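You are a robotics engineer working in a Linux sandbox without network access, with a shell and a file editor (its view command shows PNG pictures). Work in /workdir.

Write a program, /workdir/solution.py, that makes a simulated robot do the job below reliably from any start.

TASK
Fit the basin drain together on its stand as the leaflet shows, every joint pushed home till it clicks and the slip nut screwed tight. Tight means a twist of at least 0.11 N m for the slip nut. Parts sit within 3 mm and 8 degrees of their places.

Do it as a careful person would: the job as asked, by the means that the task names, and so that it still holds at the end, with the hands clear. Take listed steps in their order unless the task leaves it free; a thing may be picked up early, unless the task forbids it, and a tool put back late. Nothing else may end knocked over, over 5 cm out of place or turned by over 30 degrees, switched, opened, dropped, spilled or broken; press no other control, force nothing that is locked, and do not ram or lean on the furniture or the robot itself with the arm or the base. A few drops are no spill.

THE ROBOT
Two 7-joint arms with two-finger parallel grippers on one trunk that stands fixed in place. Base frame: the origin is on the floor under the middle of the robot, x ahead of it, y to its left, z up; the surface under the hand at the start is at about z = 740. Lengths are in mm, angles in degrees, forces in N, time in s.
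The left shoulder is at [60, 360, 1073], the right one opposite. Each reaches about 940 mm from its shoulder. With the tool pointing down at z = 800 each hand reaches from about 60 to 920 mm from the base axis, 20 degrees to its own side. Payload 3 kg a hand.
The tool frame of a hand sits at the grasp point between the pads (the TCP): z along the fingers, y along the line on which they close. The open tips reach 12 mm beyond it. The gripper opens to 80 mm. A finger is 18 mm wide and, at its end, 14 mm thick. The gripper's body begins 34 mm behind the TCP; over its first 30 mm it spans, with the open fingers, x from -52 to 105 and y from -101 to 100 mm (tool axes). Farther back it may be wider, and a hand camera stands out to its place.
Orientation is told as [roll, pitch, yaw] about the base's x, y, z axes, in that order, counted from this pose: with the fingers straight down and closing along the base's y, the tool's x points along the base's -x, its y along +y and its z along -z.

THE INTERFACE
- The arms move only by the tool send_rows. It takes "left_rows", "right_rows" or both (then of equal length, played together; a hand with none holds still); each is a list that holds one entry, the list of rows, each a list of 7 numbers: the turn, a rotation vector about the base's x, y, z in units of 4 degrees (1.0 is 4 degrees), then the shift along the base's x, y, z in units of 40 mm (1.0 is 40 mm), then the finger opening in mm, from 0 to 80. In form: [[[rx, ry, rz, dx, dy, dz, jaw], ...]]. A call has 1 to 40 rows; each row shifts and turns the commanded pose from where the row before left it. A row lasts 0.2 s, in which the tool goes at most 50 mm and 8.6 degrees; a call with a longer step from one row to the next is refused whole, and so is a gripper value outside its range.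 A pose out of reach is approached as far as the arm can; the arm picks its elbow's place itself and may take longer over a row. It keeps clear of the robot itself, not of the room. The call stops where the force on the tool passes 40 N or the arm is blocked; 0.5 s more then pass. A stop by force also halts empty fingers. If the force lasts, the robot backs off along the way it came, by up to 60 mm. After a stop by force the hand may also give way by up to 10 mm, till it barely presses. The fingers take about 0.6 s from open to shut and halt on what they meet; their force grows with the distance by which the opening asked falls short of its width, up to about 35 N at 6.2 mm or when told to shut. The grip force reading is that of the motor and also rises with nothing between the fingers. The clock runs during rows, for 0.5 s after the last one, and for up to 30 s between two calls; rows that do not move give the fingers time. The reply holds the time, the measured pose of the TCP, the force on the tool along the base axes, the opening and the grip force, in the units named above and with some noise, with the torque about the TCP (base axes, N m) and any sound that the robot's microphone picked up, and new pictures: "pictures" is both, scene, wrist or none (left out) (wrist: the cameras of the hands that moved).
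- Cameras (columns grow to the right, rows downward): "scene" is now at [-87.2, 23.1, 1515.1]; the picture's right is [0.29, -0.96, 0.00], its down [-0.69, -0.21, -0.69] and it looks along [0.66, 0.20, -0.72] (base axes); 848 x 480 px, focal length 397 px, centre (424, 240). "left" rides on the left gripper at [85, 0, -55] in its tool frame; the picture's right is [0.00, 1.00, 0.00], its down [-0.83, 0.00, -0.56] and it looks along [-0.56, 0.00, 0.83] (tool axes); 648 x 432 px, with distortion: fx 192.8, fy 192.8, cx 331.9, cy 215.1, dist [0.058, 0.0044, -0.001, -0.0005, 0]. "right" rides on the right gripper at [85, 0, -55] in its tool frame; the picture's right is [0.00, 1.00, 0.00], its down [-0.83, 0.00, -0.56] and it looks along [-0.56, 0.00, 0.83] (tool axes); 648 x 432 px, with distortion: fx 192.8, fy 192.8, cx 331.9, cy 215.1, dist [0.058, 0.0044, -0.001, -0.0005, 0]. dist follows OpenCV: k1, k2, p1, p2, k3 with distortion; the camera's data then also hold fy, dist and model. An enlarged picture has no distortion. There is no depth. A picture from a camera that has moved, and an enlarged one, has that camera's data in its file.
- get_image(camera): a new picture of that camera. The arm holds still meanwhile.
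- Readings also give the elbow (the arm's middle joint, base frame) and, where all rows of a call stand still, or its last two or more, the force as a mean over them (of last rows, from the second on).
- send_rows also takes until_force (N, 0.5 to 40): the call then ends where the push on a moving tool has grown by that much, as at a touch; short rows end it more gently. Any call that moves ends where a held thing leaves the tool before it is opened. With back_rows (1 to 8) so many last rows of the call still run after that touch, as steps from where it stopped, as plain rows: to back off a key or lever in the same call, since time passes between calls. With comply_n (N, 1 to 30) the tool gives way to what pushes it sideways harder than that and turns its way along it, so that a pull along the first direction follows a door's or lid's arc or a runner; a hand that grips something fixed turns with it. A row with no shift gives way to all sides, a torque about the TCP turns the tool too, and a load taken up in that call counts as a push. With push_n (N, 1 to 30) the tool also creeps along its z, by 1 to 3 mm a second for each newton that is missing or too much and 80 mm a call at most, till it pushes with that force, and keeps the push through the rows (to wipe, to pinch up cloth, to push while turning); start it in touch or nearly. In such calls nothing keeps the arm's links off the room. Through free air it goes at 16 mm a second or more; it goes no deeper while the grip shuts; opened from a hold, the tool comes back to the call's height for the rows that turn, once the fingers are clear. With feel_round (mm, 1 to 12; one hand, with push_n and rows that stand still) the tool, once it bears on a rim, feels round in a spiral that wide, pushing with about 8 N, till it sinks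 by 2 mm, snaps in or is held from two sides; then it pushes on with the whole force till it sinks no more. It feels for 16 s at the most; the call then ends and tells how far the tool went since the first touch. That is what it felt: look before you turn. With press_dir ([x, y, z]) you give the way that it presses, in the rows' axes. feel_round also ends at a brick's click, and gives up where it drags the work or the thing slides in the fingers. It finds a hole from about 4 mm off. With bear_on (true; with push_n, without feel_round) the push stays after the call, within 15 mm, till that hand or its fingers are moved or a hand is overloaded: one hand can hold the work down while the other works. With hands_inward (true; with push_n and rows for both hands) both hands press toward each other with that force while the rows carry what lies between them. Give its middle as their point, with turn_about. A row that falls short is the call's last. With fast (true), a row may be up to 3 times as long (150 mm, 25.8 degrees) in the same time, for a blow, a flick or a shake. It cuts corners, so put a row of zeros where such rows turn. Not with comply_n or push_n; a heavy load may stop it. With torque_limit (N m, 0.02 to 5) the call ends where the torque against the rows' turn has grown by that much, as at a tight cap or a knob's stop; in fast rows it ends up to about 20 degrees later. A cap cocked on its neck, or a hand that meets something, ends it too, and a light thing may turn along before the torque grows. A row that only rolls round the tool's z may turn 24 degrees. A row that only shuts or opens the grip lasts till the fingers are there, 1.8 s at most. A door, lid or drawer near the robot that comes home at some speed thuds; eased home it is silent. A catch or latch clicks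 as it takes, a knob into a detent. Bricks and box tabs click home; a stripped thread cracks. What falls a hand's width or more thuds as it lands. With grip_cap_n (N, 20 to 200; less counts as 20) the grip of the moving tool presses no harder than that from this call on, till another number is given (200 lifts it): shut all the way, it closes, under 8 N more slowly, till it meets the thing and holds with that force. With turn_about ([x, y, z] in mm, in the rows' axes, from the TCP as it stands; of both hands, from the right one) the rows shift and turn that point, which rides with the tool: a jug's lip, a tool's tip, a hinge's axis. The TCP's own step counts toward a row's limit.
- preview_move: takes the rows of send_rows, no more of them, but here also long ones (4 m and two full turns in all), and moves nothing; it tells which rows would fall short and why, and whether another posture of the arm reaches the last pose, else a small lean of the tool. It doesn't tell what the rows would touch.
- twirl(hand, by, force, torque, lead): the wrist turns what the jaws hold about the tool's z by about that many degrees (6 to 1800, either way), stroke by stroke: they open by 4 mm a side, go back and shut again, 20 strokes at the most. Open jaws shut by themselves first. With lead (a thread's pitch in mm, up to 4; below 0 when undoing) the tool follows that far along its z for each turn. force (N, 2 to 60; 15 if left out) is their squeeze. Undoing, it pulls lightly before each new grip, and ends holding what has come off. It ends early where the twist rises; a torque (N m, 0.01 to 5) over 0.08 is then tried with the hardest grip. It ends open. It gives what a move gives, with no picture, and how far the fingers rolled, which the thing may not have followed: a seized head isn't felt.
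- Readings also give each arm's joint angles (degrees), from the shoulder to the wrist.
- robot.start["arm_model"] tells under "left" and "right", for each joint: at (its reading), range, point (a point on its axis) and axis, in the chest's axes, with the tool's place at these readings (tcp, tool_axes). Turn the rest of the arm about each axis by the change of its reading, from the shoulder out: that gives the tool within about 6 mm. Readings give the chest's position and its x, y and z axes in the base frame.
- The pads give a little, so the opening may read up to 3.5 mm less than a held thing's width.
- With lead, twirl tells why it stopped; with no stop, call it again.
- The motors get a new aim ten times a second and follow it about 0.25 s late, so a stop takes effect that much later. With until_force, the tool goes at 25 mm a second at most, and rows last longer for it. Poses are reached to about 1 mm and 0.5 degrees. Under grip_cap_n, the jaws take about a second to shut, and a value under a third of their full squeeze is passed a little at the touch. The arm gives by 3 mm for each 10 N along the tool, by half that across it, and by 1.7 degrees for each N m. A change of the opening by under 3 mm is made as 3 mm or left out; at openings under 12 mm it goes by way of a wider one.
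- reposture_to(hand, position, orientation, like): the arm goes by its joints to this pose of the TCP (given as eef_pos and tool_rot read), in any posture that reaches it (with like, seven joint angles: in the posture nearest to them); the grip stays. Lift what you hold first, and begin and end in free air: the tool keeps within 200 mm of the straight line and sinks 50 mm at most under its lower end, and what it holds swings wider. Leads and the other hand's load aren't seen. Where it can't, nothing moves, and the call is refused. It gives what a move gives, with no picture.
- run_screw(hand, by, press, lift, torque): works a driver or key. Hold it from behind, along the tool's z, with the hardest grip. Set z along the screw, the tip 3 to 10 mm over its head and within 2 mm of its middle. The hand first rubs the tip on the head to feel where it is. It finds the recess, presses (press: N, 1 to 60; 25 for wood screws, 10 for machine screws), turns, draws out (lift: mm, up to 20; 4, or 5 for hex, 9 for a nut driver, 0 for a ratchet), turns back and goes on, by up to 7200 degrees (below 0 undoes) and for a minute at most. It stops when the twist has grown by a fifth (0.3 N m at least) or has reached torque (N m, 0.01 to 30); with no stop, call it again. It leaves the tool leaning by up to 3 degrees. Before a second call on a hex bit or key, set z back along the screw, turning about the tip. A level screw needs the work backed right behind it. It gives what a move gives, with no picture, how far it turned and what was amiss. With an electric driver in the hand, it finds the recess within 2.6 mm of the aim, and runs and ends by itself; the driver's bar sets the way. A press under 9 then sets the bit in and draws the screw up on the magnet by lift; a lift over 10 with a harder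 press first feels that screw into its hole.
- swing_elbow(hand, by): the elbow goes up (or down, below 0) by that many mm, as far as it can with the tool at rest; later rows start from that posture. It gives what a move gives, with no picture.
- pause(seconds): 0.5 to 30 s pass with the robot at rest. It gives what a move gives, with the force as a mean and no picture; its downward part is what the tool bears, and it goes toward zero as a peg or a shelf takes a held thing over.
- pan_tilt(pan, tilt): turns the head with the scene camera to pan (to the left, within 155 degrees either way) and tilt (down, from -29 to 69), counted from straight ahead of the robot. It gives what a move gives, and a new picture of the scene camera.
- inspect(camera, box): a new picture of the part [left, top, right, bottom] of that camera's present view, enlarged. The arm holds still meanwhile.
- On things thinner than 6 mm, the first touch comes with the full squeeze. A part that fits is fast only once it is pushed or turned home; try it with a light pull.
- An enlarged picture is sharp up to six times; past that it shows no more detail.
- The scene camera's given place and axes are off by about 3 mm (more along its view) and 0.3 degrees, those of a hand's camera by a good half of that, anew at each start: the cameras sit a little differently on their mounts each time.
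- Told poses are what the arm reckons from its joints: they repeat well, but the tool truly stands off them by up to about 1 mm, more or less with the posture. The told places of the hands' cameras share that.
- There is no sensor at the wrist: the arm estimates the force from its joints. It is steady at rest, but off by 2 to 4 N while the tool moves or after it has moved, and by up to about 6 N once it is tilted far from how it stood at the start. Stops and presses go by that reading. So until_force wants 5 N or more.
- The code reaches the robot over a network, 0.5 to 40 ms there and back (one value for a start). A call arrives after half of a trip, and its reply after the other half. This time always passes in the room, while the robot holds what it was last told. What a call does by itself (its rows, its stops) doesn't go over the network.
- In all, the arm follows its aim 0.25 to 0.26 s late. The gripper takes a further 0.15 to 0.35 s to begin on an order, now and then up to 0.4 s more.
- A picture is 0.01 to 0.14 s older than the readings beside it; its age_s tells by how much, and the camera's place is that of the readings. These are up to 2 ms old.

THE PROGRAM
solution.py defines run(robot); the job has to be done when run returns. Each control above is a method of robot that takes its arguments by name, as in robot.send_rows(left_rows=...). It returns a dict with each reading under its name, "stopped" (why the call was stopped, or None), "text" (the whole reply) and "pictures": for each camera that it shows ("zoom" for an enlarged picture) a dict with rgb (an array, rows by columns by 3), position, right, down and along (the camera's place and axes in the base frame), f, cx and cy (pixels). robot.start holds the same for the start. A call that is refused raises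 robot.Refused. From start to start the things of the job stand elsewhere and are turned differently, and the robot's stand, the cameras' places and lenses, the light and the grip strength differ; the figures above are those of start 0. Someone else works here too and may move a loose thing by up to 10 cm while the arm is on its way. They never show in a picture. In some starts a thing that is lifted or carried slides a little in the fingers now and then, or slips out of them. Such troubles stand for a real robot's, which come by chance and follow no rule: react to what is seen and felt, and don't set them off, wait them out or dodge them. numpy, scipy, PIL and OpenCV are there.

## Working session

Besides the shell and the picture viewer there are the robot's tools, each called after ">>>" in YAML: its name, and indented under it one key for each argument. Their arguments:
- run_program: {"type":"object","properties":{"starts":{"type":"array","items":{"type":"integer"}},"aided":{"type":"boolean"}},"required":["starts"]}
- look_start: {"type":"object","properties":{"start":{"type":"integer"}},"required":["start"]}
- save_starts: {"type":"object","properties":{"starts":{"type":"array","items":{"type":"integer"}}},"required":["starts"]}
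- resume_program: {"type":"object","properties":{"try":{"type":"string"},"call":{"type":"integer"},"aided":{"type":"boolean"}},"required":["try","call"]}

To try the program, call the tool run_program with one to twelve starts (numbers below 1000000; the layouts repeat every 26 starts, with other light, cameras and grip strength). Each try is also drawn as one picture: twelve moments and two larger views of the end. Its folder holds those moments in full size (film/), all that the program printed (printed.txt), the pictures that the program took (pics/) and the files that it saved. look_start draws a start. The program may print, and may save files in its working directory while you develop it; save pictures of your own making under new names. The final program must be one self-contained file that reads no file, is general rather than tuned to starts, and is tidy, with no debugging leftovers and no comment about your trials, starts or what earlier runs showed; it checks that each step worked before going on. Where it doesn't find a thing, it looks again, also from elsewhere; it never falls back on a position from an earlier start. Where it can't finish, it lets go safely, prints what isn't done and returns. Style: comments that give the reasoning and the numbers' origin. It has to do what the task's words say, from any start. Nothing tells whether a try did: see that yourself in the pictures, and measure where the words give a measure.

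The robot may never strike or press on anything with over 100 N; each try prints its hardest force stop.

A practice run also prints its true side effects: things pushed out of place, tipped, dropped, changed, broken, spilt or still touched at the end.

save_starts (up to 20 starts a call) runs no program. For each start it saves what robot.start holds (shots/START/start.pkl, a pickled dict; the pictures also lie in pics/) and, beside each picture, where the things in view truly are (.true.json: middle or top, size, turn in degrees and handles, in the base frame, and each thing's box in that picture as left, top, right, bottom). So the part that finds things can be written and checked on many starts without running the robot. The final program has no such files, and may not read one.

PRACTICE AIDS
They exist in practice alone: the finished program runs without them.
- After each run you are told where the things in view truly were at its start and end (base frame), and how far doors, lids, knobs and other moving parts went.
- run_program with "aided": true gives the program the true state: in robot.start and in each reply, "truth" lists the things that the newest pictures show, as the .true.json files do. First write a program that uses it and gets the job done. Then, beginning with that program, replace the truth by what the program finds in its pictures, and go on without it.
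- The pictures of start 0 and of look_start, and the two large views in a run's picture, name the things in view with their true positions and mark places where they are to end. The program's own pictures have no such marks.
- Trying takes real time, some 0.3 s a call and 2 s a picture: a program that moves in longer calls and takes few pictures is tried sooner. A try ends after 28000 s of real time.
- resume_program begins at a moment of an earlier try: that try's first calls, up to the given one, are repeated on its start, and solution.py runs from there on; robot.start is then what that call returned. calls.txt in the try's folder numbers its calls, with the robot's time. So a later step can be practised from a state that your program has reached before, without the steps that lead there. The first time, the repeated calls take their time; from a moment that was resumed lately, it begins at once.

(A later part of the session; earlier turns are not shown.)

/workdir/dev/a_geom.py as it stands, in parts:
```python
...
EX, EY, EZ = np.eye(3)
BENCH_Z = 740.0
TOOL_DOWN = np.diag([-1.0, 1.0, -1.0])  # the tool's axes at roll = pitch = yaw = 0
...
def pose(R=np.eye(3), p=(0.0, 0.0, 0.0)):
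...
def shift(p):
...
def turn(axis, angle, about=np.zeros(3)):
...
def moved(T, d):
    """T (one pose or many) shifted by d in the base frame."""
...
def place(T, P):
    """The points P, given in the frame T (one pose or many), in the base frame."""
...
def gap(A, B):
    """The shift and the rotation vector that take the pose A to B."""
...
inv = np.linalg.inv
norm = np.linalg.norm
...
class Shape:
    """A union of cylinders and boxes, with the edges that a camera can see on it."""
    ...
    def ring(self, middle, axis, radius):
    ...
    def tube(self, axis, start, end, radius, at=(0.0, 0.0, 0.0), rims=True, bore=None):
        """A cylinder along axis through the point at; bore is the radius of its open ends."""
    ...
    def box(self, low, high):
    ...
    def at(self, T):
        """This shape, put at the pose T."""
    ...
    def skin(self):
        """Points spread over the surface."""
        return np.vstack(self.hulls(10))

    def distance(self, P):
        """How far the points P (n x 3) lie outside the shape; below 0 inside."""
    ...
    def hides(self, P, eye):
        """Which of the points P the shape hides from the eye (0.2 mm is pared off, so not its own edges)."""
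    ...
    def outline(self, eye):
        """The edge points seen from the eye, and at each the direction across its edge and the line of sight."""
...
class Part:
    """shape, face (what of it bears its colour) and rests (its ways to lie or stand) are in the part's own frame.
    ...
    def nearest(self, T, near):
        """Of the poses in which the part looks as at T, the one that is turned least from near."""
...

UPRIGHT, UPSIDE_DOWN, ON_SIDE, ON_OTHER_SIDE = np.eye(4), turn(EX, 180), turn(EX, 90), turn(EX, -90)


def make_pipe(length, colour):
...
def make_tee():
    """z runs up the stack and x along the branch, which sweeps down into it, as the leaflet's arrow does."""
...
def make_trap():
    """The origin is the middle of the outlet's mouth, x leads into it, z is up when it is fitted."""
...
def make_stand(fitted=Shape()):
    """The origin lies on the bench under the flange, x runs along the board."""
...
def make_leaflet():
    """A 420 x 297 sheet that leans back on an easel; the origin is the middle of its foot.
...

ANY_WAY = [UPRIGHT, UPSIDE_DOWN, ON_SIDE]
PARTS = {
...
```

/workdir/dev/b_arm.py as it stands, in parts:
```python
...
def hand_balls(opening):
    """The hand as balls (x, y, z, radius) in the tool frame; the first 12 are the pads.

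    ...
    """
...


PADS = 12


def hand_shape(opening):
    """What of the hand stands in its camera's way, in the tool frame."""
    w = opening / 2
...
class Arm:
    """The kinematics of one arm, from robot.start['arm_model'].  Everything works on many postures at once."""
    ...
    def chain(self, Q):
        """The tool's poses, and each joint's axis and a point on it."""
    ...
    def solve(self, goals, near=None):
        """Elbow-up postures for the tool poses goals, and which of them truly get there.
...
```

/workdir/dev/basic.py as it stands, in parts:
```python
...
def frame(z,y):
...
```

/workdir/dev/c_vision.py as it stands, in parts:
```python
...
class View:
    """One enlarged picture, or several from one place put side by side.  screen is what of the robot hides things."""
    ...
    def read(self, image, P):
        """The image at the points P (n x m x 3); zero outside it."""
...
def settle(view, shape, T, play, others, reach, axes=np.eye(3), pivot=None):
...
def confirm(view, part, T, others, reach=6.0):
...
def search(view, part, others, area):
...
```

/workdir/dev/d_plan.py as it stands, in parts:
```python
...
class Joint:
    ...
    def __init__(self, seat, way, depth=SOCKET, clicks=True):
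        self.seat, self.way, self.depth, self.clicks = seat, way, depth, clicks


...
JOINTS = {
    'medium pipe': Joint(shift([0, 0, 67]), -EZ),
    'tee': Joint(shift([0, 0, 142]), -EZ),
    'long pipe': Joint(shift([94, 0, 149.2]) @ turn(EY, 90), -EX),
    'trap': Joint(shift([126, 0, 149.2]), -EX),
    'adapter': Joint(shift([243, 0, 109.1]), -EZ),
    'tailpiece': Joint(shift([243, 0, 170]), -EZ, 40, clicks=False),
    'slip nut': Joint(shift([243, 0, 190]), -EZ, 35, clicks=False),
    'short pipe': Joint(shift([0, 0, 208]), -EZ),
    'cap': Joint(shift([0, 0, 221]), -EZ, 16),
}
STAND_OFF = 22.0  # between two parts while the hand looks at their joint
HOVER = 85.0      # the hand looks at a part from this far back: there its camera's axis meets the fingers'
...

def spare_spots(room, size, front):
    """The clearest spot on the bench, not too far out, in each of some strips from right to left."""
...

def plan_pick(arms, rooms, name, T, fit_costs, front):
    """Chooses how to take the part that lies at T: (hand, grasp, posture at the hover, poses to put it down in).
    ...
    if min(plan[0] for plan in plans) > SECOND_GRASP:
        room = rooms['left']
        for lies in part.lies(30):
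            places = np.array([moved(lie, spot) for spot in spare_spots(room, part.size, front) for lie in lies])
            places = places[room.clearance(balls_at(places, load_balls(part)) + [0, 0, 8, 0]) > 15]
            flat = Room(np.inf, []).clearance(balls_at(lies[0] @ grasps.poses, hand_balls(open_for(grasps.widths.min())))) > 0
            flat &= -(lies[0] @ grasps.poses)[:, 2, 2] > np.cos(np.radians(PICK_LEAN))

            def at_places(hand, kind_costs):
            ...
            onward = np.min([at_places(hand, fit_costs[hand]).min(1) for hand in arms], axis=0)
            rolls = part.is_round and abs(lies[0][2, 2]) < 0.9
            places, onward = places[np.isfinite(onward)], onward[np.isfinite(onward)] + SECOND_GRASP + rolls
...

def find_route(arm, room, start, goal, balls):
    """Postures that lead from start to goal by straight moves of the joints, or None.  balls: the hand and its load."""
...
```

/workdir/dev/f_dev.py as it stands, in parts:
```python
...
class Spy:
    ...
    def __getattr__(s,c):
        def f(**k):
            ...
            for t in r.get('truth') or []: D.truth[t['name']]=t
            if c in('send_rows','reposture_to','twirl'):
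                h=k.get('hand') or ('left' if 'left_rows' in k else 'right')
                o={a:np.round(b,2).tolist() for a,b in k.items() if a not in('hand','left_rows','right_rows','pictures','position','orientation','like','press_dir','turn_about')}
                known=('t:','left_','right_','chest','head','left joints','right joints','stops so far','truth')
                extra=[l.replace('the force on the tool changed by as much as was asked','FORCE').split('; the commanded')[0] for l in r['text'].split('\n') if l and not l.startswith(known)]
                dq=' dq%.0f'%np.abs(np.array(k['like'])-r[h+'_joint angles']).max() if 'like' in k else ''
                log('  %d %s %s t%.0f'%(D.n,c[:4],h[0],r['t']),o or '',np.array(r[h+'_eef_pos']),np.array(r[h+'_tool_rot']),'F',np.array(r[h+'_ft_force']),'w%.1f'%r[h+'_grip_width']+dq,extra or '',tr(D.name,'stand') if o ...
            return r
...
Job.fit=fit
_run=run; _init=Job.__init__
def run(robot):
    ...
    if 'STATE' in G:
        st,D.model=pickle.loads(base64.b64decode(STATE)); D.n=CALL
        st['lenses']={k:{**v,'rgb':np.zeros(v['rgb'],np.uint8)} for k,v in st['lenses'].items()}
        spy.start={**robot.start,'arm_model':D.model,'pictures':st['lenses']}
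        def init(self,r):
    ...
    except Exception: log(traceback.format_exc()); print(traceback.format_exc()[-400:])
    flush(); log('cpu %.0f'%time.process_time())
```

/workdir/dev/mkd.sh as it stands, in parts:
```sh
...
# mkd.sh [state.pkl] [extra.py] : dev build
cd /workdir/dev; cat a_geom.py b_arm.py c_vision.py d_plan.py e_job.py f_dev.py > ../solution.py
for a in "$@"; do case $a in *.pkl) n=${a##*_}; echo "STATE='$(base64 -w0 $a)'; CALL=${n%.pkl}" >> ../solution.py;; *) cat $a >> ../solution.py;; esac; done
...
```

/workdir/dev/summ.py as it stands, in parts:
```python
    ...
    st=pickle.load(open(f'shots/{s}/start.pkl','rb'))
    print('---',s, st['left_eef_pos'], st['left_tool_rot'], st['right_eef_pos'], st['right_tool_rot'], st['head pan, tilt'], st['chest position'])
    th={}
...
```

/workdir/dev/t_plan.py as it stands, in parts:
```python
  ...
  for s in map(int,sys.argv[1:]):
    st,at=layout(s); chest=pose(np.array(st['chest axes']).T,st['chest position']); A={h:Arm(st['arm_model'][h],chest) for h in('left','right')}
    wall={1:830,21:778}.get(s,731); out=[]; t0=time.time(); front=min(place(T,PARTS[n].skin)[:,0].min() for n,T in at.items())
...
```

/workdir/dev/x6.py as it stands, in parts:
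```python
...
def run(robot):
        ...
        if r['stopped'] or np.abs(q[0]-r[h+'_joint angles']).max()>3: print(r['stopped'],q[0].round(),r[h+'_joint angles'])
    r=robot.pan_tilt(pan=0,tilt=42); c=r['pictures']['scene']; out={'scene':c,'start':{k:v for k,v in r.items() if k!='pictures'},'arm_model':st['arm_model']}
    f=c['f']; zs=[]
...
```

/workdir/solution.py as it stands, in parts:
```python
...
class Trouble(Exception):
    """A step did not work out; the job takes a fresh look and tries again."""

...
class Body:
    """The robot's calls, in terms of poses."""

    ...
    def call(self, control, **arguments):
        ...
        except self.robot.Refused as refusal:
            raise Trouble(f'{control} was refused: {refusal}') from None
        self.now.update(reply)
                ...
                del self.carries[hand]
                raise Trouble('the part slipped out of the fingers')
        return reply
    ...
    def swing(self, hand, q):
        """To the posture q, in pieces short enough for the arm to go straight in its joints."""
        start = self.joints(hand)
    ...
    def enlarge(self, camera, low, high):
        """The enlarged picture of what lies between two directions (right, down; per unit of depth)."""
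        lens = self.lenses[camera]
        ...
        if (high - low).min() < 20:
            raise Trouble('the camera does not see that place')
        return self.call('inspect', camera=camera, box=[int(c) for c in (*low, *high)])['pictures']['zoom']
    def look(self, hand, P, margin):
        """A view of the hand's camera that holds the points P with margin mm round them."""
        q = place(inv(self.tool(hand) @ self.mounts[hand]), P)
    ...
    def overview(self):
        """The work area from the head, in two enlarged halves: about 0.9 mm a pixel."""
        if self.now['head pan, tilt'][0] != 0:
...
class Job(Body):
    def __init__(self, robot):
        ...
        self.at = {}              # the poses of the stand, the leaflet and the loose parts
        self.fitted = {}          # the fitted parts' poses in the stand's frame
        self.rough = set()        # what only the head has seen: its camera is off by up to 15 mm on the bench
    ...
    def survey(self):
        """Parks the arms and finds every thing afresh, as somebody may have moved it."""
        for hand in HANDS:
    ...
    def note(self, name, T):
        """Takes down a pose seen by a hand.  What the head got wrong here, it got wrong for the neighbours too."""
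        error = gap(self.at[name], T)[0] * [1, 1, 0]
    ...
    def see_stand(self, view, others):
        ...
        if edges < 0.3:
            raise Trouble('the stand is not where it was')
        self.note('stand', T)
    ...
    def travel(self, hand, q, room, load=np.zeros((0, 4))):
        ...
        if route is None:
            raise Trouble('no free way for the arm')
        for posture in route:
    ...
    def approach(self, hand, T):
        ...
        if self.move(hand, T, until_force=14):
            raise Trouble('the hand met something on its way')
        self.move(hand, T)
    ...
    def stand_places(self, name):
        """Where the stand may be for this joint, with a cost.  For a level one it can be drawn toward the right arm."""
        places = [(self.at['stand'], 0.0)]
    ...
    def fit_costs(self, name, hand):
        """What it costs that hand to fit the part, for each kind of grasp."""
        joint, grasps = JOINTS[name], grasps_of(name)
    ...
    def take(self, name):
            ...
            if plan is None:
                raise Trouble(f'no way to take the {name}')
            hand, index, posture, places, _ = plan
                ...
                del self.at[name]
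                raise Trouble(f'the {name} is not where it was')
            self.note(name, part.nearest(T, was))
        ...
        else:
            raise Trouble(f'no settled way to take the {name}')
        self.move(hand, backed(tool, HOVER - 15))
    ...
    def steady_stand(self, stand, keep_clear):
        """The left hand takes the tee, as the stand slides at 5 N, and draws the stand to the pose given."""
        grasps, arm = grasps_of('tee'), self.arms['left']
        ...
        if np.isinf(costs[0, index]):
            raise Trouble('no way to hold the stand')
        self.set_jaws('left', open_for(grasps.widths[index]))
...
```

View /tmp/m.png

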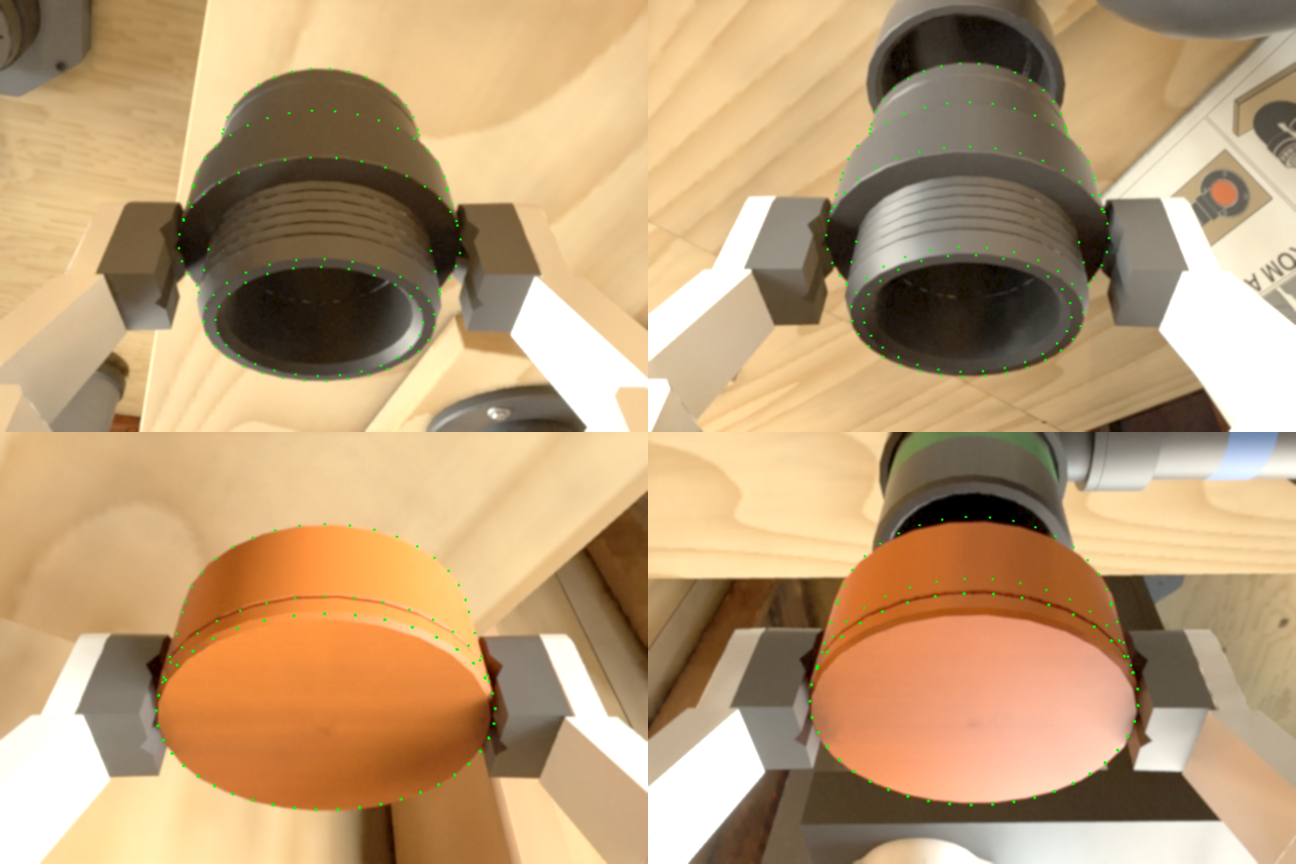

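```bash
cd /workdir/dev; python3 - <<'E'
s=open('a_geom.py').read()
old=s[s.index("ANY_WAY = "):]
new='''def make_adapter():
    """From the bottom up: the spigot, the collar that the fingers take, and the thread."""
    shape = Shape().tube(EZ, 0, 1.2, 22.5, rims=False).tube(EZ, 1.2, 19.7, 24.1).tube(EZ, 19.7, 32, 27.3)
    shape.tube(EZ, 32, 45, 21.4, rims=False).ring(46 * EZ, EZ, 19.8).ring(46 * EZ, EZ, 17.8).ring(0 * EZ, EZ, 17.8)
    return Part(shape, 'black', [(z * EZ, EZ, 54.6) for z in (29, 34)], ANY_WAY)


def make_cap():
    """It has a seam below its chamfered top."""
    shape = Shape().tube(EZ, 0, 19.5, 27.6).ring(0 * EZ, EZ, 24.3).ring(16.3 * EZ, EZ, 27.6).ring(20.2 * EZ, EZ, 26.8)
    return Part(shape, 'orange', [(z * EZ, EZ, 55.2) for z in (5, 15)], ANY_WAY)


PARTS = {
    'stand': make_stand(),
    'leaflet': make_leaflet(),
    'medium pipe': make_pipe(76, 'yellow'),
    'tee': make_tee(),
    'long pipe': make_pipe(100, 'blue'),
    'trap': make_trap(),
    'adapter': make_adapter(),
    'tailpiece': Part(Shape().tube(EZ, -55, 55, 16.0, bore=13.7), 'chrome',
                      [(z * EZ, EZ, 32.0) for z in (-40, -25, 25, 40)], [UPRIGHT, ON_SIDE], reversible=True),
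    'slip nut': Part(Shape().tube(EZ, 0, 15.8, 26.7).ring(15.8 * EZ, EZ, 16.7).ring(0 * EZ, EZ, 21.7), 'white',
                     [(z * EZ, EZ, 54.0) for z in (3, 15)], ANY_WAY),
    'short pipe': make_pipe(58, 'green'),
    'cap': make_cap(),
}
'''
s=s.replace(old,new)
s=s.replace("turn(EX, 90), turn(EX, -90)\n","turn(EX, 90), turn(EX, -90)\nANY_WAY = [UPRIGHT, UPSIDE_DOWN, ON_SIDE]\n")
s=s.replace('''        """Points spread over the surface."""
        return np.vstack(self.hulls(10))
''','''        """Points spread over the surface: the hulls, and a circle half way along each long cylinder."""
        hulls = self.hulls(10)
        return np.vstack(hulls + [(hull[:10] + hull[10:]) / 2 for hull, rod in zip(hulls, self.rods) if rod[6] > 20])
''')
open('a_geom.py','w').write(s)
s=open('b_arm.py').read()
s=s.replace("PADS = 12\n\n\n","").replace(" in the tool frame; the first 12 are the pads."," in the tool frame.")
open('b_arm.py','w').write(s)

s=open('d_plan.py').read()
old=s[s.index("def spare_spots("):s.index("def plan_pick(")]
new='''def spare_places(room, part, front):
    """For each of the part's rests, poses to put it down in: at the clearest spot of each strip of the bench."""
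    spots = []
    for y in np.arange(-220, room.wall - 200, 150):
        grid = np.mgrid[front + part.size:800:15, y:y + 150:15, 0:1].reshape(3, -1).T
        free = np.min([shape.distance(grid + (BENCH_Z + 20) * EZ) for shape, _, _ in room.shapes], axis=0)
        spots.append(grid[(np.minimum(free, part.size + 45) - 0.12 * grid[:, 0]).argmax()])  # near is better than far
    for lies in part.lies(30):
        places = np.array([moved(lie, spot) for spot in spots for lie in lies])
        yield places[room.clearance(balls_at(places, load_balls(part)) + [0, 0, 8, 0]) > 15]


'''
s=s.replace(old,new)
s=s.replace('''        room = rooms['left']
        for lies in part.lies(30):
            places = np.array([moved(lie, spot) for spot in spare_spots(room, part.size, front) for lie in lies])
            places = places[room.clearance(balls_at(places, load_balls(part)) + [0, 0, 8, 0]) > 15]
            flat = Room(np.inf, []).clearance(balls_at(lies[0] @ grasps.poses, hand_balls(open_for(grasps.widths.min())))) > 0
            flat &= -(lies[0] @ grasps.poses)[:, 2, 2] > np.cos(np.radians(PICK_LEAN))
''','''        for rest, places in zip(part.rests, spare_places(rooms['left'], part, front)):
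            flat = Room(np.inf, []).clearance(balls_at(rest @ grasps.poses, hand_balls(open_for(grasps.widths.min())))) > 0
            flat &= -(rest @ grasps.poses)[:, 2, 2] > np.cos(np.radians(PICK_LEAN))
''').replace("abs(lies[0][2, 2]) < 0.9","abs(rest[2, 2]) < 0.9")
s=s.replace("def find_route(",'''def plan_strokes(arms, rooms, centre):
    """Chooses how to turn the nut about the point centre: (hand, first pose of the tool, arc, posture at the hover).

    The tailpiece stands 65 mm proud of the nut, and the gripper's body begins 34 mm behind the
    pads.  So the hand can't come from above and roll: it comes from the side and swings round.
    """
    tools = np.array([shift(centre) @ turn(EZ, a) @ pose(TOOL_DOWN) @ turn(EY, lean) @ shift(-NUT_AHEAD * EZ)
                      for lean in (-82, -74, -66, 66, 74, 82) for a in np.arange(0, 360, 7.5)])
    balls, plans = hand_balls(NUT_OPEN), []
    for hand, arm in arms.items():
        for arc in (90, 75, 60, 45, 30):
            swung = [turn(EZ, -a, centre) @ tools for a in range(0, arc + 1, 15)]
            path = [backed(tools, HOVER), backed(tools, HOVER / 2), *swung, *(moved(T, -NUT_TRAVEL * EZ) for T in swung[::-1])]
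            costs, postures = rate(arm, rooms[hand], [(T, balls) for T in path])
            plans.append((costs.min() + 120 / arc, hand, tools[costs.argmin()], arc, postures[costs.argmin()]))
    cost, *plan = min(plans, key=lambda plan: plan[0])
    return None if np.isinf(cost) else plan


def find_route(''')
s=s.replace("STAND_OFF = 22.0",'''NUT_LOOSE = shift([243, 0, 150])  # where the nut comes to rest on the thread
NUT_PITCH, NUT_TRAVEL = 2.2, 6.5  # it seats after three turns
NUT_AHEAD, NUT_OPEN = 7.0, 64.0   # the nut's axis lies that far beyond the TCP; the opening clears its ribs by 4.5 mm
STAND_OFF = 22.0''')
open('d_plan.py','w').write(s)
E
cat > e_job.py <<'E'


# ------------------------------------------------------------------------------------------ robot

class Trouble(Exception):
    """A step did not work out; the job takes a fresh look and tries again."""


HANDS = ('left', 'right')
PARKED = {'left': (450, 480, 1170), 'right': (450, -330, 1150)}  # there neither arm hides the bench from the head


class Load:
    """A part in a hand: hold is its pose in the tool frame, width the one at which it is gripped."""

    def __init__(self, hand, name, hold, width):
        self.hand, self.name, self.hold, self.width, self.part = hand, name, hold, width, PARTS[name]

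    def balls(self):
        return balls_at(self.hold[None], load_balls(self.part))[0]


class Body:
    """The robot's calls, in terms of poses."""

    def __init__(self, robot):
        self.robot, self.now = robot, dict(robot.start)
        chest = pose(np.array(self.now['chest axes']).T, self.now['chest position'])
        self.arms = {hand: Arm(self.now['arm_model'][hand], chest) for hand in HANDS}
        self.lenses = dict(self.now['pictures'])
        self.mounts = {hand: inv(self.tool(hand)) @ self.camera_pose(hand) for hand in HANDS}
        self.jaws = {hand: 80.0 for hand in HANDS}
        self.load = None

    def camera_pose(self, camera):
        lens = self.lenses[camera]
        return pose(np.array([lens['right'], lens['down'], lens['along']]).T, lens['position'])

    def tool(self, hand):
        R = Rotation.from_euler('xyz', self.now[hand + '_tool_rot'], degrees=True).as_matrix()
        return pose(R @ TOOL_DOWN, self.now[hand + '_eef_pos'])

    def joints(self, hand):
        return np.array(self.now[hand + '_joint angles'], float)

    def width(self, hand):
        return float(self.now[hand + '_grip_width'])

    def carries(self, hand):
        return self.load is not None and self.load.hand == hand

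    def carried(self):
        """The pose of the part that is being carried."""
        return self.tool(self.load.hand) @ self.load.hold

    def hand_balls(self, hand):
        return np.vstack([hand_balls(self.width(hand))] + ([self.load.balls()] if self.carries(hand) else []))

    def balls(self, hand, Q=None):
        """The arm, its hand and its load as balls, as they stand or in the postures Q."""
        tools, links = self.arms[hand].balls(self.joints(hand)[None] if Q is None else Q)
        return np.concatenate([links, balls_at(tools, self.hand_balls(hand))], 1).reshape(-1, 4)

    def call(self, control, **arguments):
        try:
            reply = getattr(self.robot, control)(**arguments)
        except self.robot.Refused as refusal:
            raise Trouble(f'{control} was refused: {refusal}') from None
        self.now.update(reply)
        if self.load and self.width(self.load.hand) < self.load.width - 12:
            self.load = None
            raise Trouble('the part slipped out of the fingers')
        return reply

    def rows(self, hand, count, turn_by=np.zeros(3), shift_by=np.zeros(3), **options):
        row = [*map(float, turn_by / 4 / count), *map(float, shift_by / 40 / count), float(self.jaws[hand])]
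        return self.call('send_rows', **{hand + '_rows': [[row] * count]}, pictures='none', **options)

    def move(self, hand, T, pace=20.0, about=np.zeros(3), **options):
        """Straight to the pose T, by pace mm or 6 degrees a row; tells why the move was stopped, if it was.

        about: the point of the tool frame that goes straight while the tool turns.
        """
        tool = self.tool(hand)
        shift_by, turn_by = gap(tool @ shift(about), T @ shift(about))
        count = int(np.clip(np.ceil(max(norm(shift_by) / pace, norm(turn_by) / 6)), 1, 40))
        if about.any():
            options['turn_about'] = (tool[:3, :3] @ about).tolist()
        return self.rows(hand, count, turn_by, shift_by, **options)['stopped']

    def aim(self, hand, T, within=0.6, tries=2):
        """Takes out what is left after a move, which ends up to 1 mm and 0.5 degrees off; a degree counts as 2 mm."""
        for _ in range(tries):
            shift_by, turn_by = gap(self.tool(hand), T)
            if max(norm(shift_by), 2 * norm(turn_by)) > within:
                self.move(hand, T)

    def set_jaws(self, hand, opening):
        if opening > 0 and self.carries(hand):
            self.load = None
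        if opening != self.jaws[hand]:
            self.jaws[hand] = opening
            self.rows(hand, 1)

    def grip(self, hand, width):
        self.set_jaws(hand, 0)
        if not -5 < self.width(hand) - width < 2:  # the pads give by up to 3.5 mm
            raise Trouble('the fingers did not close on the part')

    def press(self, hand, way, force, count, **options):
        return self.rows(hand, count, push_n=force, press_dir=way.tolist(), **options)['text']

    def swing(self, hand, q):
        """To the posture q, in pieces short enough for the arm to go straight in its joints."""
        start = self.joints(hand)
        change = np.abs(q - start)
        for posture in np.linspace(start, q, 2 + int(change[:6].max() / 50))[1:] if change.max() > 3.5 else ():
            T = self.arms[hand].chain(posture[None])[0][0]
            angles = Rotation.from_matrix(T[:3, :3] @ TOOL_DOWN).as_euler('xyz', degrees=True)
            reply = self.call('reposture_to', hand=hand, position=T[:3, 3].tolist(), orientation=angles.tolist(), like=posture.tolist())
            if reply['stopped']:
                raise Trouble(reply['stopped'])

    def enlarge(self, camera, low, high):
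        """The enlarged picture of what lies between two directions (right, down; per unit of depth)."""
        lens = self.lenses[camera]
        size = lens['rgb'].shape[1::-1]
        low, high = (np.clip(np.array([lens['cx'], lens['cy']]) + lens['f'] * np.array(d), 0, size) for d in (low, high))
        if (high - low).min() < 20:
            raise Trouble('the camera does not see that place')
        return self.call('inspect', camera=camera, box=[int(c) for c in (*low, *high)])['pictures']['zoom']

    def look(self, hand, P, margin):
        """A view of the hand's camera that holds the points P with margin mm round them."""
        q = place(inv(self.tool(hand) @ self.mounts[hand]), P)
        depth = np.maximum(q[:, 2:], 30)
        picture = self.enlarge(hand, ((q[:, :2] - margin) / depth).min(0), ((q[:, :2] + margin) / depth).max(0))
        return View([picture], hand_shape(self.width(hand) + 1).at(self.tool(hand)))

    def overview(self):
        """The work area from the head, in two enlarged halves: about 0.9 mm a pixel."""
        if norm(np.subtract(self.now['head pan, tilt'], (0, 42))) > 1:
            self.lenses['scene'] = self.call('pan_tilt', pan=0, tilt=42)['pictures']['scene']
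        return View([self.enlarge('scene', (left, -0.18), (left + 0.665, 0.196)) for left in (-0.82, -0.34)])


# -------------------------------------------------------------------------------------- workplace

FOUND, SURE = 0.38, 0.5  # merits: what counts as having seen a part, and as leaving no doubt
WORK_AREA = (480, -320, 1150, 830)  # of the bench, as (x, y, x, y)
LOOKOUTS = (('left', 230), ('left', 540), ('right', -90))  # each hand sees a strip of it 440 mm wide
# The surest first: what is found is left out of the picture when the next is sought.
SEARCH_ORDER = ('medium pipe', 'long pipe', 'short pipe', 'cap', 'trap', 'stand', 'tee', 'adapter', 'leaflet', 'slip nut', 'tailpiece')


class Workplace(Body):
    """Knows what stands where, and moves the arms round it."""

    def __init__(self, robot):
        super().__init__(robot)
        self.parts = dict(PARTS)  # the stand's entry grows by what is fitted
        self.at = {}              # the poses of the stand, the leaflet and the loose parts
        self.fitted = {}          # the fitted parts' poses in the stand's frame
        self.rough = set()        # what only the head has seen: its camera is off by up to 15 mm on the bench
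        self.bias = np.zeros(3)   # that error, as far as the hands' cameras have shown it
        self.wall = self.front = self.stand_home = None

    def attach(self, name, seat):
        self.fitted[name] = seat
        self.parts['stand'] = make_stand(self.assembly())

    def assembly(self, *but):
        return sum((PARTS[name].shape.at(T) for name, T in self.fitted.items() if name not in but), Shape())

    def shapes(self, *but):
        return [self.parts[name].shape.at(T) for name, T in self.at.items() if name not in but]

    def others(self, *but):
        return sum(self.shapes(*but), Shape())

    def room(self, hand, *but, shapes=(), balls=np.zeros((0, 4))):
        clutter = Shape().box([450, -900, BENCH_Z], [1200, -330, BENCH_Z + 100])  # somebody else's things lie there
        return Room(self.wall or np.inf, [*self.shapes(*but), *shapes, clutter], np.vstack([self.balls(HANDS[hand == 'left']), balls]))

    def travel(self, hand, q):
        route = find_route(self.arms[hand], self.room(hand), self.joints(hand), q, self.hand_balls(hand))
        if route is None:
            raise Trouble('no free way for the arm')
        for posture in route:
            self.swing(hand, posture)

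    def park(self, hand, spot=None):
        T = self.tool(hand)
        if self.wall is None and T[1, 3] > 600:  # it may start between two studs of the wall: straight out of there first
            self.move(hand, moved(T, (600 - T[1, 3]) * EY))
        self.travel(hand, self.arms[hand].solve(pose(TOOL_DOWN, spot or PARKED[hand])[None])[0][0])

    def loose(self):
        """The names of the things that should be on the bench."""
        return [name for name in SEARCH_ORDER if name not in self.fitted and not (self.load and self.load.name == name)]

    def find(self, view, name, area, least):
        """Searches the area for the thing, and takes it down if it shows with that merit."""
        if name != 'leaflet':  # only that stands beyond the hands' reach
            area = (*area[:2], min(area[2], 1000), area[3])
        T, merit = search(view, self.parts[name], self.others(name), area)
        if merit >= least:
            self.at[name] = T
            self.rough.add(name)

    def survey(self):
        """Parks the arms and finds every thing afresh, as somebody may have moved it."""
        for hand in HANDS:
            self.park(hand)
        view = self.overview()
        view.eye += self.bias
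        doubts = dict.fromkeys(self.loose(), 0.0)
        for name, T in list(self.at.items()):
            seen, doubts[name] = confirm(view, self.parts[name], T, self.others(name), reach=9.0)
            if doubts[name] >= SURE and (name in self.rough or norm(gap(T, seen)[0]) > 8):
                self.at[name] = seen
                self.rough.add(name)
        for name, merit in doubts.items():
            if merit < SURE:  # it keeps its old place unless it shows better elsewhere: it may just be hidden
                self.find(view, name, WORK_AREA, max(FOUND, merit + 0.1))
        if self.wall is None:
            self.wall = wall_line(view, self.others())
            self.front = self.others().skin()[:, 0].min(initial=600)
        for hand, y in LOOKOUTS:
            missing = [name for name in self.loose() if name not in self.at]
            if missing and not self.carries(hand):
                self.park(hand, (600, y, 1120))
                area = (WORK_AREA[0], y - 220, WORK_AREA[2], y + 220)
                view = self.look(hand, np.array([[x, side, BENCH_Z] for x in (520, 950) for side in area[1::2]]), 30)
                for name in missing:
                    self.find(view, name, area, FOUND)
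                self.park(hand)
        self.need('stand', 'leaflet')
        if self.stand_home is None:
            self.stand_home = self.at['stand']

    def need(self, *names):
        for name in names:
            if name not in self.at:
                raise Trouble(f'the {name} is nowhere to be seen')

    def note(self, name, T):
        """Takes down a pose seen by a hand.  What the head got wrong here, it got wrong for the neighbours too."""
        error = gap(self.at[name], T)[0] * [1, 1, 0]
        if name in self.rough and norm(error) < 18:
            self.bias += error
            self.wall += error[1]
            for other in self.rough:
                self.at[other] = moved(self.at[other], error)
        self.rough.discard(name)
        self.at[name] = T

    def see_part(self, hand, name):
        """Refines the pose of a part on the bench with the hand's camera."""
        part, was = PARTS[name], self.at[name]
        x, y, _ = place(was, part.middle[None])[0]
        T, merit = search(self.look(hand, place(was, part.skin), 22), part, self.others(name), (x - 25, y - 25, x + 26, y + 26))
        if merit < FOUND:
            del self.at[name]
            raise Trouble(f'the {name} is not where it was')
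        self.note(name, part.nearest(T, was))

    def see_stand(self, hand, near, margin=50):
        """Refines the stand's pose with the hand's camera, by what lies round the points near (in its frame)."""
        view = self.look(hand, place(self.at['stand'], near), margin)
        others = self.others('stand') + (self.load.part.shape.at(self.carried()) if self.load else Shape())
        reach = 14.0 if 'stand' in self.rough else 7.0
        pivot = place(self.at['stand'], near).mean(0)
        T, edges = settle(view, self.parts['stand'].shape, self.at['stand'], (10, 10, 2, 0.4, 0.4, 1.5), others, reach, pivot=pivot)
        if edges < 0.4:
            raise Trouble('the stand is not where it was')
        self.note('stand', T)
        return view

    def see_hold(self):
        """Refines the load's pose in the hand, and tells whether it has shifted.

        Between flat pads a part can slide and swivel, but hardly move across them.
        """
        load, tool = self.load, self.tool(self.load.hand)
        view = self.look(load.hand, place(self.carried(), load.part.skin), 15)

        def fit(hold):
            return settle(view, load.part.shape, tool @ hold, (5, 2, 5, 1.5, 6, 3), Shape(), 7.0, tool[:3, :3], tool[:3, 3])

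        T, edges = fit(load.hold)
        if edges < 0.62:
            slips = [shift([x, 0, z]) @ turn(EY, a) for x in (-10, 0, 10) for z in (-10, 0, 10) for a in (-30, -15, 0, 15, 30)]
            T, edges = max([(T, edges + 0.04)] + [fit(slip @ load.hold) for slip in slips], key=lambda result: result[1])
        if edges < 0.4:
            raise Trouble(f'the {load.name} is not in the fingers as it was')
        shift_by, turn_by = gap(self.carried(), T)
        load.hold = inv(tool) @ load.part.nearest(T, self.carried())
        return norm(shift_by) > 3 or norm(turn_by) > 2


# -------------------------------------------------------------------------------------------- job

class Job(Workplace):
    def __init__(self, robot):
        super().__init__(robot)
        self.retreats = {}  # for a hand that is in among things, the pose from which it came

    def approach(self, hand, T):
        """From the hover to a pose next to things: slowly, so that a touch ends the move gently."""
        self.move(hand, backed(T, HOVER - 15))
        self.retreats[hand] = self.tool(hand)
        if self.move(hand, T, until_force=14):
            raise Trouble('the hand met something on its way')
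        self.aim(hand, T, 1.0)

    def let_go(self, hand):
        self.set_jaws(hand, min(80.0, self.width(hand) + 16))
        self.move(hand, backed(self.tool(hand), BACK_OFF))
        self.retreats.pop(hand, None)

    def back_away(self):
        """Brings the hands out from among things; a carried part stays in its hand."""
        for hand in sorted(self.retreats, reverse=True):
            if not self.carries(hand) and self.jaws[hand] == 0:
                self.set_jaws(hand, min(80.0, self.width(hand) + 16))
            self.move(hand, self.retreats.pop(hand), pace=8)

    # ---- taking a part

    def stand_places(self, name):
        """Where the stand may be for this joint, with a cost.  For a level one it can be drawn toward the right arm."""
        places = [(self.at['stand'], 0.0)]
        if JOINTS[name].level:
            feet = np.mgrid[-70:276:23, -65:66:26, 15:16].reshape(3, -1).T
            for angle in (0, -25, -50):  # by 40 mm: it must stay within 50 of its place
                T = pose(self.at['stand'][:3, :3], place(self.stand_home @ turn(EZ, angle), 40 * EX[None])[0])
                T[2, 3] = self.at['stand'][2, 3]
                if self.others('stand', name).distance(place(T, feet)).min() > 8:
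                    places.append((T, 0.8))
        return places

    def rate_fits(self, hand, name, rate_at):
        """For each place of the stand: that place, and what rate_at(arm, room, seat, stations) says with its cost added."""
        joint = JOINTS[name]
        for stand, extra in self.stand_places(name) if hand == 'right' or not joint.level else ():  # the left one holds the stand
            room = self.room(hand, name, 'stand', shapes=[self.parts['stand'].shape.at(stand)])
            stations = functools.partial(fit_stations, way=stand[:3, :3] @ joint.way, depth=joint.depth)
            costs, *rest = rate_at(self.arms[hand], room, stand @ joint.seat, stations)
            yield stand, costs + extra, *rest

    def fit_costs(self, hand, name):
        """What it costs that hand to fit the part, for each kind of grasp."""
        grasps = grasps_of(name)
        rated = self.rate_fits(hand, name, lambda arm, room, seat, stations: rate_grasps(arm, room, grasps, seat[None], stations, FIT_LEAN))
        return grasps.by_kind(np.min([np.full(len(grasps.poses), np.inf)] + [costs[0] for _, costs, _ in rated], axis=0))

    def take(self, name):
        """Picks the part up.  Where that grasp doesn't serve to fit it, gives the poses to put it down in."""
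        self.need(name)
        grasps = grasps_of(name)
        for _ in range(3):
            rooms = {hand: self.room(hand, name) for hand in HANDS}
            plan = plan_pick(self.arms, rooms, name, self.at[name], {hand: self.fit_costs(hand, name) for hand in HANDS}, self.front)
            if plan is None:
                raise Trouble(f'no way to take the {name}')
            hand, index, posture, places, _ = plan
            width = grasps.widths[index]
            self.park(HANDS[hand == 'left'])
            self.set_jaws(hand, open_for(width))
            self.travel(hand, posture)
            self.see_part(hand, name)
            tool = self.at[name] @ grasps.poses[index]
            shift_by, turn_by = gap(self.tool(hand), backed(tool, HOVER))
            costs = rate(self.arms[hand], self.room(hand, name), pick_stations(tool[None], width))[0]
            if norm(shift_by) < 25 and norm(turn_by) < 12 and np.isfinite(costs[0]):
                break
        else:
            raise Trouble(f'no settled way to take the {name}')
        self.approach(hand, tool)
        self.grip(hand, width)
        self.load = Load(hand, name, inv(self.tool(hand)) @ self.at.pop(name), width)
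        del self.retreats[hand]
        self.move(hand, moved(self.tool(hand), 40 * EZ), pace=10)
        self.see_hold()
        return places

    def put_down(self, places=None):
        """Sets the load down in the first of the poses that the arm manages well, or wherever there is room."""
        load, hand = self.load, self.load.hand
        room = self.room(hand)
        if places is None:
            places = np.concatenate(list(spare_places(room, load.part, self.front)))
        alike = grasps_of(load.name).alike
        tools = (places[:, None] @ alike).reshape(-1, 4, 4) @ inv(load.hold)
        costs, postures = rate(self.arms[hand], room, pick_stations(tools, load.width)[::-1])
        costs += np.repeat(np.linspace(0, 1.5, len(places)), len(alike))
        if not np.isfinite(costs).any():
            raise Trouble(f'no place to put the {load.name} down')
        goal = tools[costs.argmin()] @ load.hold
        self.travel(hand, postures[costs.argmin()])
        self.see_hold()
        tool = load.part.nearest(goal, self.carried()) @ inv(load.hold)
        self.move(hand, moved(tool, 12 * EZ), pace=10)
        self.move(hand, moved(tool, -4 * EZ), pace=2, until_force=5)
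        self.at[load.name] = goal
        self.let_go(hand)

    # ---- fitting it

    def steady_stand(self, stand, keep_clear):
        """The left hand takes the tee, as the stand slides at 5 N, and draws the stand to the pose given."""
        grasps, tee = grasps_of('tee'), self.fitted['tee']
        drawn = gap(self.at['stand'], stand)[0] * [1, 1, 0]
        room = self.room('left', balls=keep_clear - [*drawn, -10])
        costs, postures = rate_grasps(self.arms['left'], room, grasps, (self.at['stand'] @ tee)[None],
                                      lambda tools, width: pick_stations(tools, width)[:3], FIT_LEAN)
        index = (costs[0] + np.abs(grasps.poses[:, 2, 3] - 7.2) / 60).argmin()  # best at the height of the push
        if np.isinf(costs[0, index]):
            raise Trouble('no way to hold the stand')
        self.set_jaws('left', open_for(grasps.widths[index]))
        self.travel('left', postures[0, index])
        self.see_stand('left', place(tee, PARTS['tee'].skin))
        self.approach('left', self.at['stand'] @ tee @ grasps.poses[index])
        self.grip('left', grasps.widths[index])
        if drawn.any():
            self.move('left', moved(self.tool('left'), drawn), pace=5)
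            self.at['stand'] = moved(self.at['stand'], drawn)
            self.retreats['left'] = moved(self.retreats['left'], drawn)

    def vantage(self, tool, posture):
        """A posture near the tool's pose from which its camera sees the joint past the load and the fingers."""
        load, hand = self.load, self.load.hand
        stand, seated = self.parts['stand'].shape.at(self.at['stand']), load.part.shape.at(self.at['stand'] @ JOINTS[load.name].seat)
        steps = np.array([tool[:3, :3] @ [0, side, -back] + up * EZ
                          for back in (0, 70, 140) for side in (0, -60, 60, -110, 110) for up in (0, 50)])
        tools = moved(np.tile(tool, (len(steps), 1, 1)), steps)
        postures, free = self.arms[hand].solve(tools, posture)
        room = self.room(hand)
        free &= room.clearance(self.arms[hand].balls(postures)[1]) > 0
        for share in (0.25, 0.5, 0.75, 1.0):  # the way from there to the joint is straight
            free &= room.clearance(balls_at(moved(tools, (share - 1) * steps), self.hand_balls(hand))) > 8

        def in_sight(i):
            camera = tools[i] @ self.mounts[hand]
            P = stand.outline(camera[:3, 3])[0]
            P = P[seated.distance(P) < 35]
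            q = place(inv(camera), P)
            screen = (hand_shape(load.width) + load.part.shape.at(load.hold)).at(tools[i]) + self.others('stand')
            seen = (np.abs(q[:, :2]) < q[:, 2:] * [1.3, 0.9]).all(1) & ~screen.hides(P, camera[:3, 3])
            return seen.mean() - norm(steps[i]) / 600

        return postures[max(np.flatnonzero(free), key=in_sight, default=0)]

    def bring(self):
        """Carries the load to where its hand sees the joint; False if it can't be fitted as it is held."""
        load, hand = self.load, self.load.hand

        def rate_at(arm, room, seat, stations):
            path = stations(seat @ grasps_of(load.name).alike @ inv(load.hold), load.width)
            return *rate(arm, room, path, FIT_LEAN + 5), np.array([tools for tools, _ in path])

        options = [(costs.min(), stand, postures[costs.argmin()], paths[:, costs.argmin()])
                   for stand, costs, postures, paths in self.rate_fits(hand, load.name, rate_at)]
        cost, stand, posture, path = min(options, key=lambda option: option[0], default=(np.inf, None, None, None))
        if np.isinf(cost):
            return False
        if JOINTS[load.name].level:
            self.steady_stand(stand, self.balls(hand, self.arms[hand].solve(path, posture)[0]))
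        self.travel(hand, self.vantage(path[0], posture))
        return True

    def line_up(self):
        """Sees joint and load with one camera held one way, so that its errors cancel; gives the tool's pose at home."""
        load, joint = self.load, JOINTS[self.load.name]
        if load.name == 'tee':  # it stays as it is turned, and half a degree is 2 mm at the trap's far end
            self.see_stand(load.hand, PARTS['stand'].shape.skin(), 10)
        self.see_stand(load.hand, place(joint.seat, load.part.skin))

        def home():
            return load.part.nearest(self.at['stand'] @ joint.seat, self.carried()) @ inv(load.hold)

        for _ in range(3):
            self.move(load.hand, moved(home(), -(joint.depth + STAND_OFF) * self.at['stand'][:3, :3] @ joint.way), pace=12)
            if not self.see_hold():
                return home()
        raise Trouble(f'the {load.name} does not keep still in the fingers')

    def push_home(self):
        load, hand, joint = self.load, self.load.hand, JOINTS[self.load.name]
        home = self.line_up()
        way = self.at['stand'][:3, :3] @ joint.way

        def short_by():
            return gap(self.tool(hand), home)[0] @ way

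        self.retreats[hand] = self.tool(hand)
        self.move(hand, moved(home, -(joint.depth + 7) * way), pace=8)
        self.aim(hand, moved(home, -(joint.depth + 7) * way))
        self.move(hand, moved(home, 3 * way), pace=2, until_force=6)
        heard = ''
        if short_by() > joint.depth / 2:  # it stands on the rim.  Inside a socket, feeling round would only cock it
            heard = self.press(hand, way, 8, 5, feel_round=5)
        if joint.clicks:
            for force in (18, 30, 30):  # a joint takes up to 25 N, and friction some more
                if 'snap' not in heard and short_by() < joint.depth / 2:
                    heard = self.press(hand, way, force, 8)
            self.press(hand, way, 1, 8)  # else the arm would spring forward when the fingers open
        elif short_by() > 5:
            self.move(hand, moved(self.tool(hand), (short_by() + 3) * way), pace=2, until_force=8)
        if 'snap' not in heard if joint.clicks else short_by() > 5:
            self.retreats[hand] = moved(self.tool(hand), (short_by() - joint.depth - STAND_OFF) * way)
            raise Trouble(f'the {load.name} did not go home')
        self.attach(load.name, NUT_LOOSE if load.name == 'slip nut' else joint.seat)
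        self.let_go(hand)
        if joint.level:
            self.let_go('left')

    def fit(self, name):
        for _ in range(4):
            places = None if self.load else self.take(name)
            if places is None and self.bring():
                return self.push_home()
            self.put_down(places)
        raise Trouble(f'no grasp serves to fit the {name}')

    # ---- screwing the nut down

    def see_nut(self, hand):
        """Refines the stand's pose, and tells how far the nut has gone down the thread."""
        nut = PARTS['slip nut']
        view = self.see_stand(hand, place(NUT_LOOSE, nut.skin))
        rest = make_stand(self.assembly('slip nut')).shape.at(self.at['stand'])
        fits = [settle(view, nut.shape, self.at['stand'] @ NUT_LOOSE @ shift(-down * EZ), (0.5, 0.5, 5, 0.3, 0.3, 0.1), rest, 4.0)
                for down in (0, NUT_TRAVEL / 2, NUT_TRAVEL)]
        T, edges = max(fits, key=lambda result: result[1])
        if edges < 0.4:
            raise Trouble('the slip nut is not on its thread')
        self.attach('slip nut', shift([*NUT_LOOSE[:2, 3], (inv(self.at['stand']) @ T)[2, 3]]))
        return NUT_LOOSE[2, 3] - self.fitted['slip nut'][2, 3]

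    def tighten(self):
        def centre():  # high on the nut: the adapter's collar below is just as wide
            return place(self.at['stand'] @ NUT_LOOSE, np.zeros((1, 3)))[0] * [1, 1, 0] + (BENCH_Z + NUT_LOOSE[2, 3] + 14) * EZ

        stand = make_stand(self.assembly('slip nut')).shape.at(self.at['stand'])
        plan = plan_strokes(self.arms, {hand: self.room(hand, 'stand', shapes=[stand]) for hand in HANDS}, centre())
        if plan is None:
            raise Trouble('no way to turn the slip nut')
        hand, first, arc, posture = plan
        axis, was = NUT_AHEAD * EZ, centre()
        self.set_jaws(hand, 72)
        self.travel(hand, posture)
        down = float(np.clip(self.see_nut(hand), 0, NUT_TRAVEL))
        first = moved(first, centre() - was)
        self.approach(hand, moved(first, -down * EZ))
        turned, stalls = 0.0, 0
        while stalls < 2 and turned < 360 * NUT_TRAVEL / NUT_PITCH + 540:
            self.grip(hand, 54)
            start = self.tool(hand)
            # The torque's reading wanders by up to 0.3 N m, so a rise of 0.4 N m is at least the 0.11 asked.
            # It counts only where it stops two strokes running at their outset.
            stopped = self.move(hand, turn(EZ, -arc, place(start, axis[None])[0]) @ start, about=axis, torque_limit=0.4)
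            angle = norm(gap(start, self.tool(hand))[1])
            turned, stalls = turned + angle, stalls + 1 if stopped and angle < 12 else 0
            self.set_jaws(hand, NUT_OPEN)
            self.move(hand, moved(first, -min(down + NUT_PITCH * turned / 360, NUT_TRAVEL) * EZ), about=axis)
        self.back_away()
        if stalls < 2 or self.see_nut(hand) < NUT_TRAVEL - 2.5:
            raise Trouble('the slip nut did not come tight')

    # ---- the whole

    def persist(self, step, tries=8):
        """Does a step after a fresh look at the bench, again if need be; gives what stands in its way, or None."""
        for _ in range(tries):
            try:
                self.back_away()
                self.survey()
                return step()
            except Trouble as trouble:
                last = trouble
        return last


def run(robot):
    job = Job(robot)
    steps = {f'fit the {name}': functools.partial(job.fit, name) for name in JOINTS}
    steps = list(steps.items())
    steps.insert(list(JOINTS).index('slip nut') + 1, ('tighten the slip nut', job.tighten))
    for done, (_, step) in enumerate(steps):
        trouble = job.persist(step)
        if trouble:
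            print(f'Stopped, as {trouble}.  Not done:', '; '.join(words for words, _ in steps[done:]))
            break
    job.persist(lambda: job.load and job.put_down(), tries=2)
E
python3 - <<'E'
s=open('/workdir/dev/d_plan.py').read()
s=s.replace("        self.seat, self.way, self.depth, self.clicks = seat, way, depth, clicks\n","        self.seat, self.way, self.depth, self.clicks, self.level = seat, way, depth, clicks, way[2] == 0\n")
open('/workdir/dev/d_plan.py','w').write(s)
s=open('/workdir/dev/f_dev.py').read()
old=s[s.index("KEEP="):s.index("_run=run;")]
new='''_persist=Job.persist
def persist(self,step,tries=8):
    name=getattr(step,'args',['tighten' if getattr(step,'__name__','')=='tighten' else 'end'])[0]
    if D.skip and name!=D.skip: return None
    D.skip=None
    D.name={'tighten':'slip nut'}.get(name,name); D.job=self; log('=====',name,'call',D.n,'cpu %.0f'%time.process_time())
    st={k:v for k,v in self.__dict__.items() if k not in('robot','now','parts','arms')}
    st['lenses']={k:{**v,'rgb':v['rgb'].shape} for k,v in st['lenses'].items()}
    if self.load is None: pickle.dump((st,D.model,name),open('state_%d.pkl'%D.n,'wb'))
    return _persist(self,step,min(tries,G.get('TRIES',8)))
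Job.persist=persist; D.skip=None; D.troubles=[]
def t_init(self,*a):
    Exception.__init__(self,*a); log('TROUBLE',D.n,*a); D.troubles.append('%d %s'%(D.n,a[0]))
Trouble.__init__=t_init
def a_strokes(r,t,*a): log('strokes',None if r is None else (r[0],r[2],r[1][:3,2],r[3].round()),'%.1fs'%t)
wrap(G,'plan_strokes',a_strokes)
wrap(Job,'see_nut',lambda r,t,*a: log('nut down %.1f'%r))
def a_confirm(r,t,view,part,T,others,reach=6.0):
    if reach==9.0: D.conf.append('%s %.2f'%(pname(part)[:3],r[1]))
D.conf=[]; wrap(G,'confirm',a_confirm)
def a_survey(r,t,self): log('survey',' '.join(D.conf),'bias',self.bias,'wall %.0f'%self.wall); D.conf=[]
wrap(Workplace,'survey',a_survey)
'''
s=s.replace(old,new)
s=s.replace("st,D.model=pickle.loads(base64.b64decode(STATE)); D.n=CALL","st,D.model,D.skip=pickle.loads(base64.b64decode(STATE)); D.n=CALL")
s=s.replace("    flush(); log('cpu %.0f'%time.process_time())","    flush(); log('cpu %.0f'%time.process_time()); print('; '.join(D.troubles)[:300])")
open('/workdir/dev/f_dev.py','w').write(s)
E
./mkd.sh
```

```text
(no output)
```

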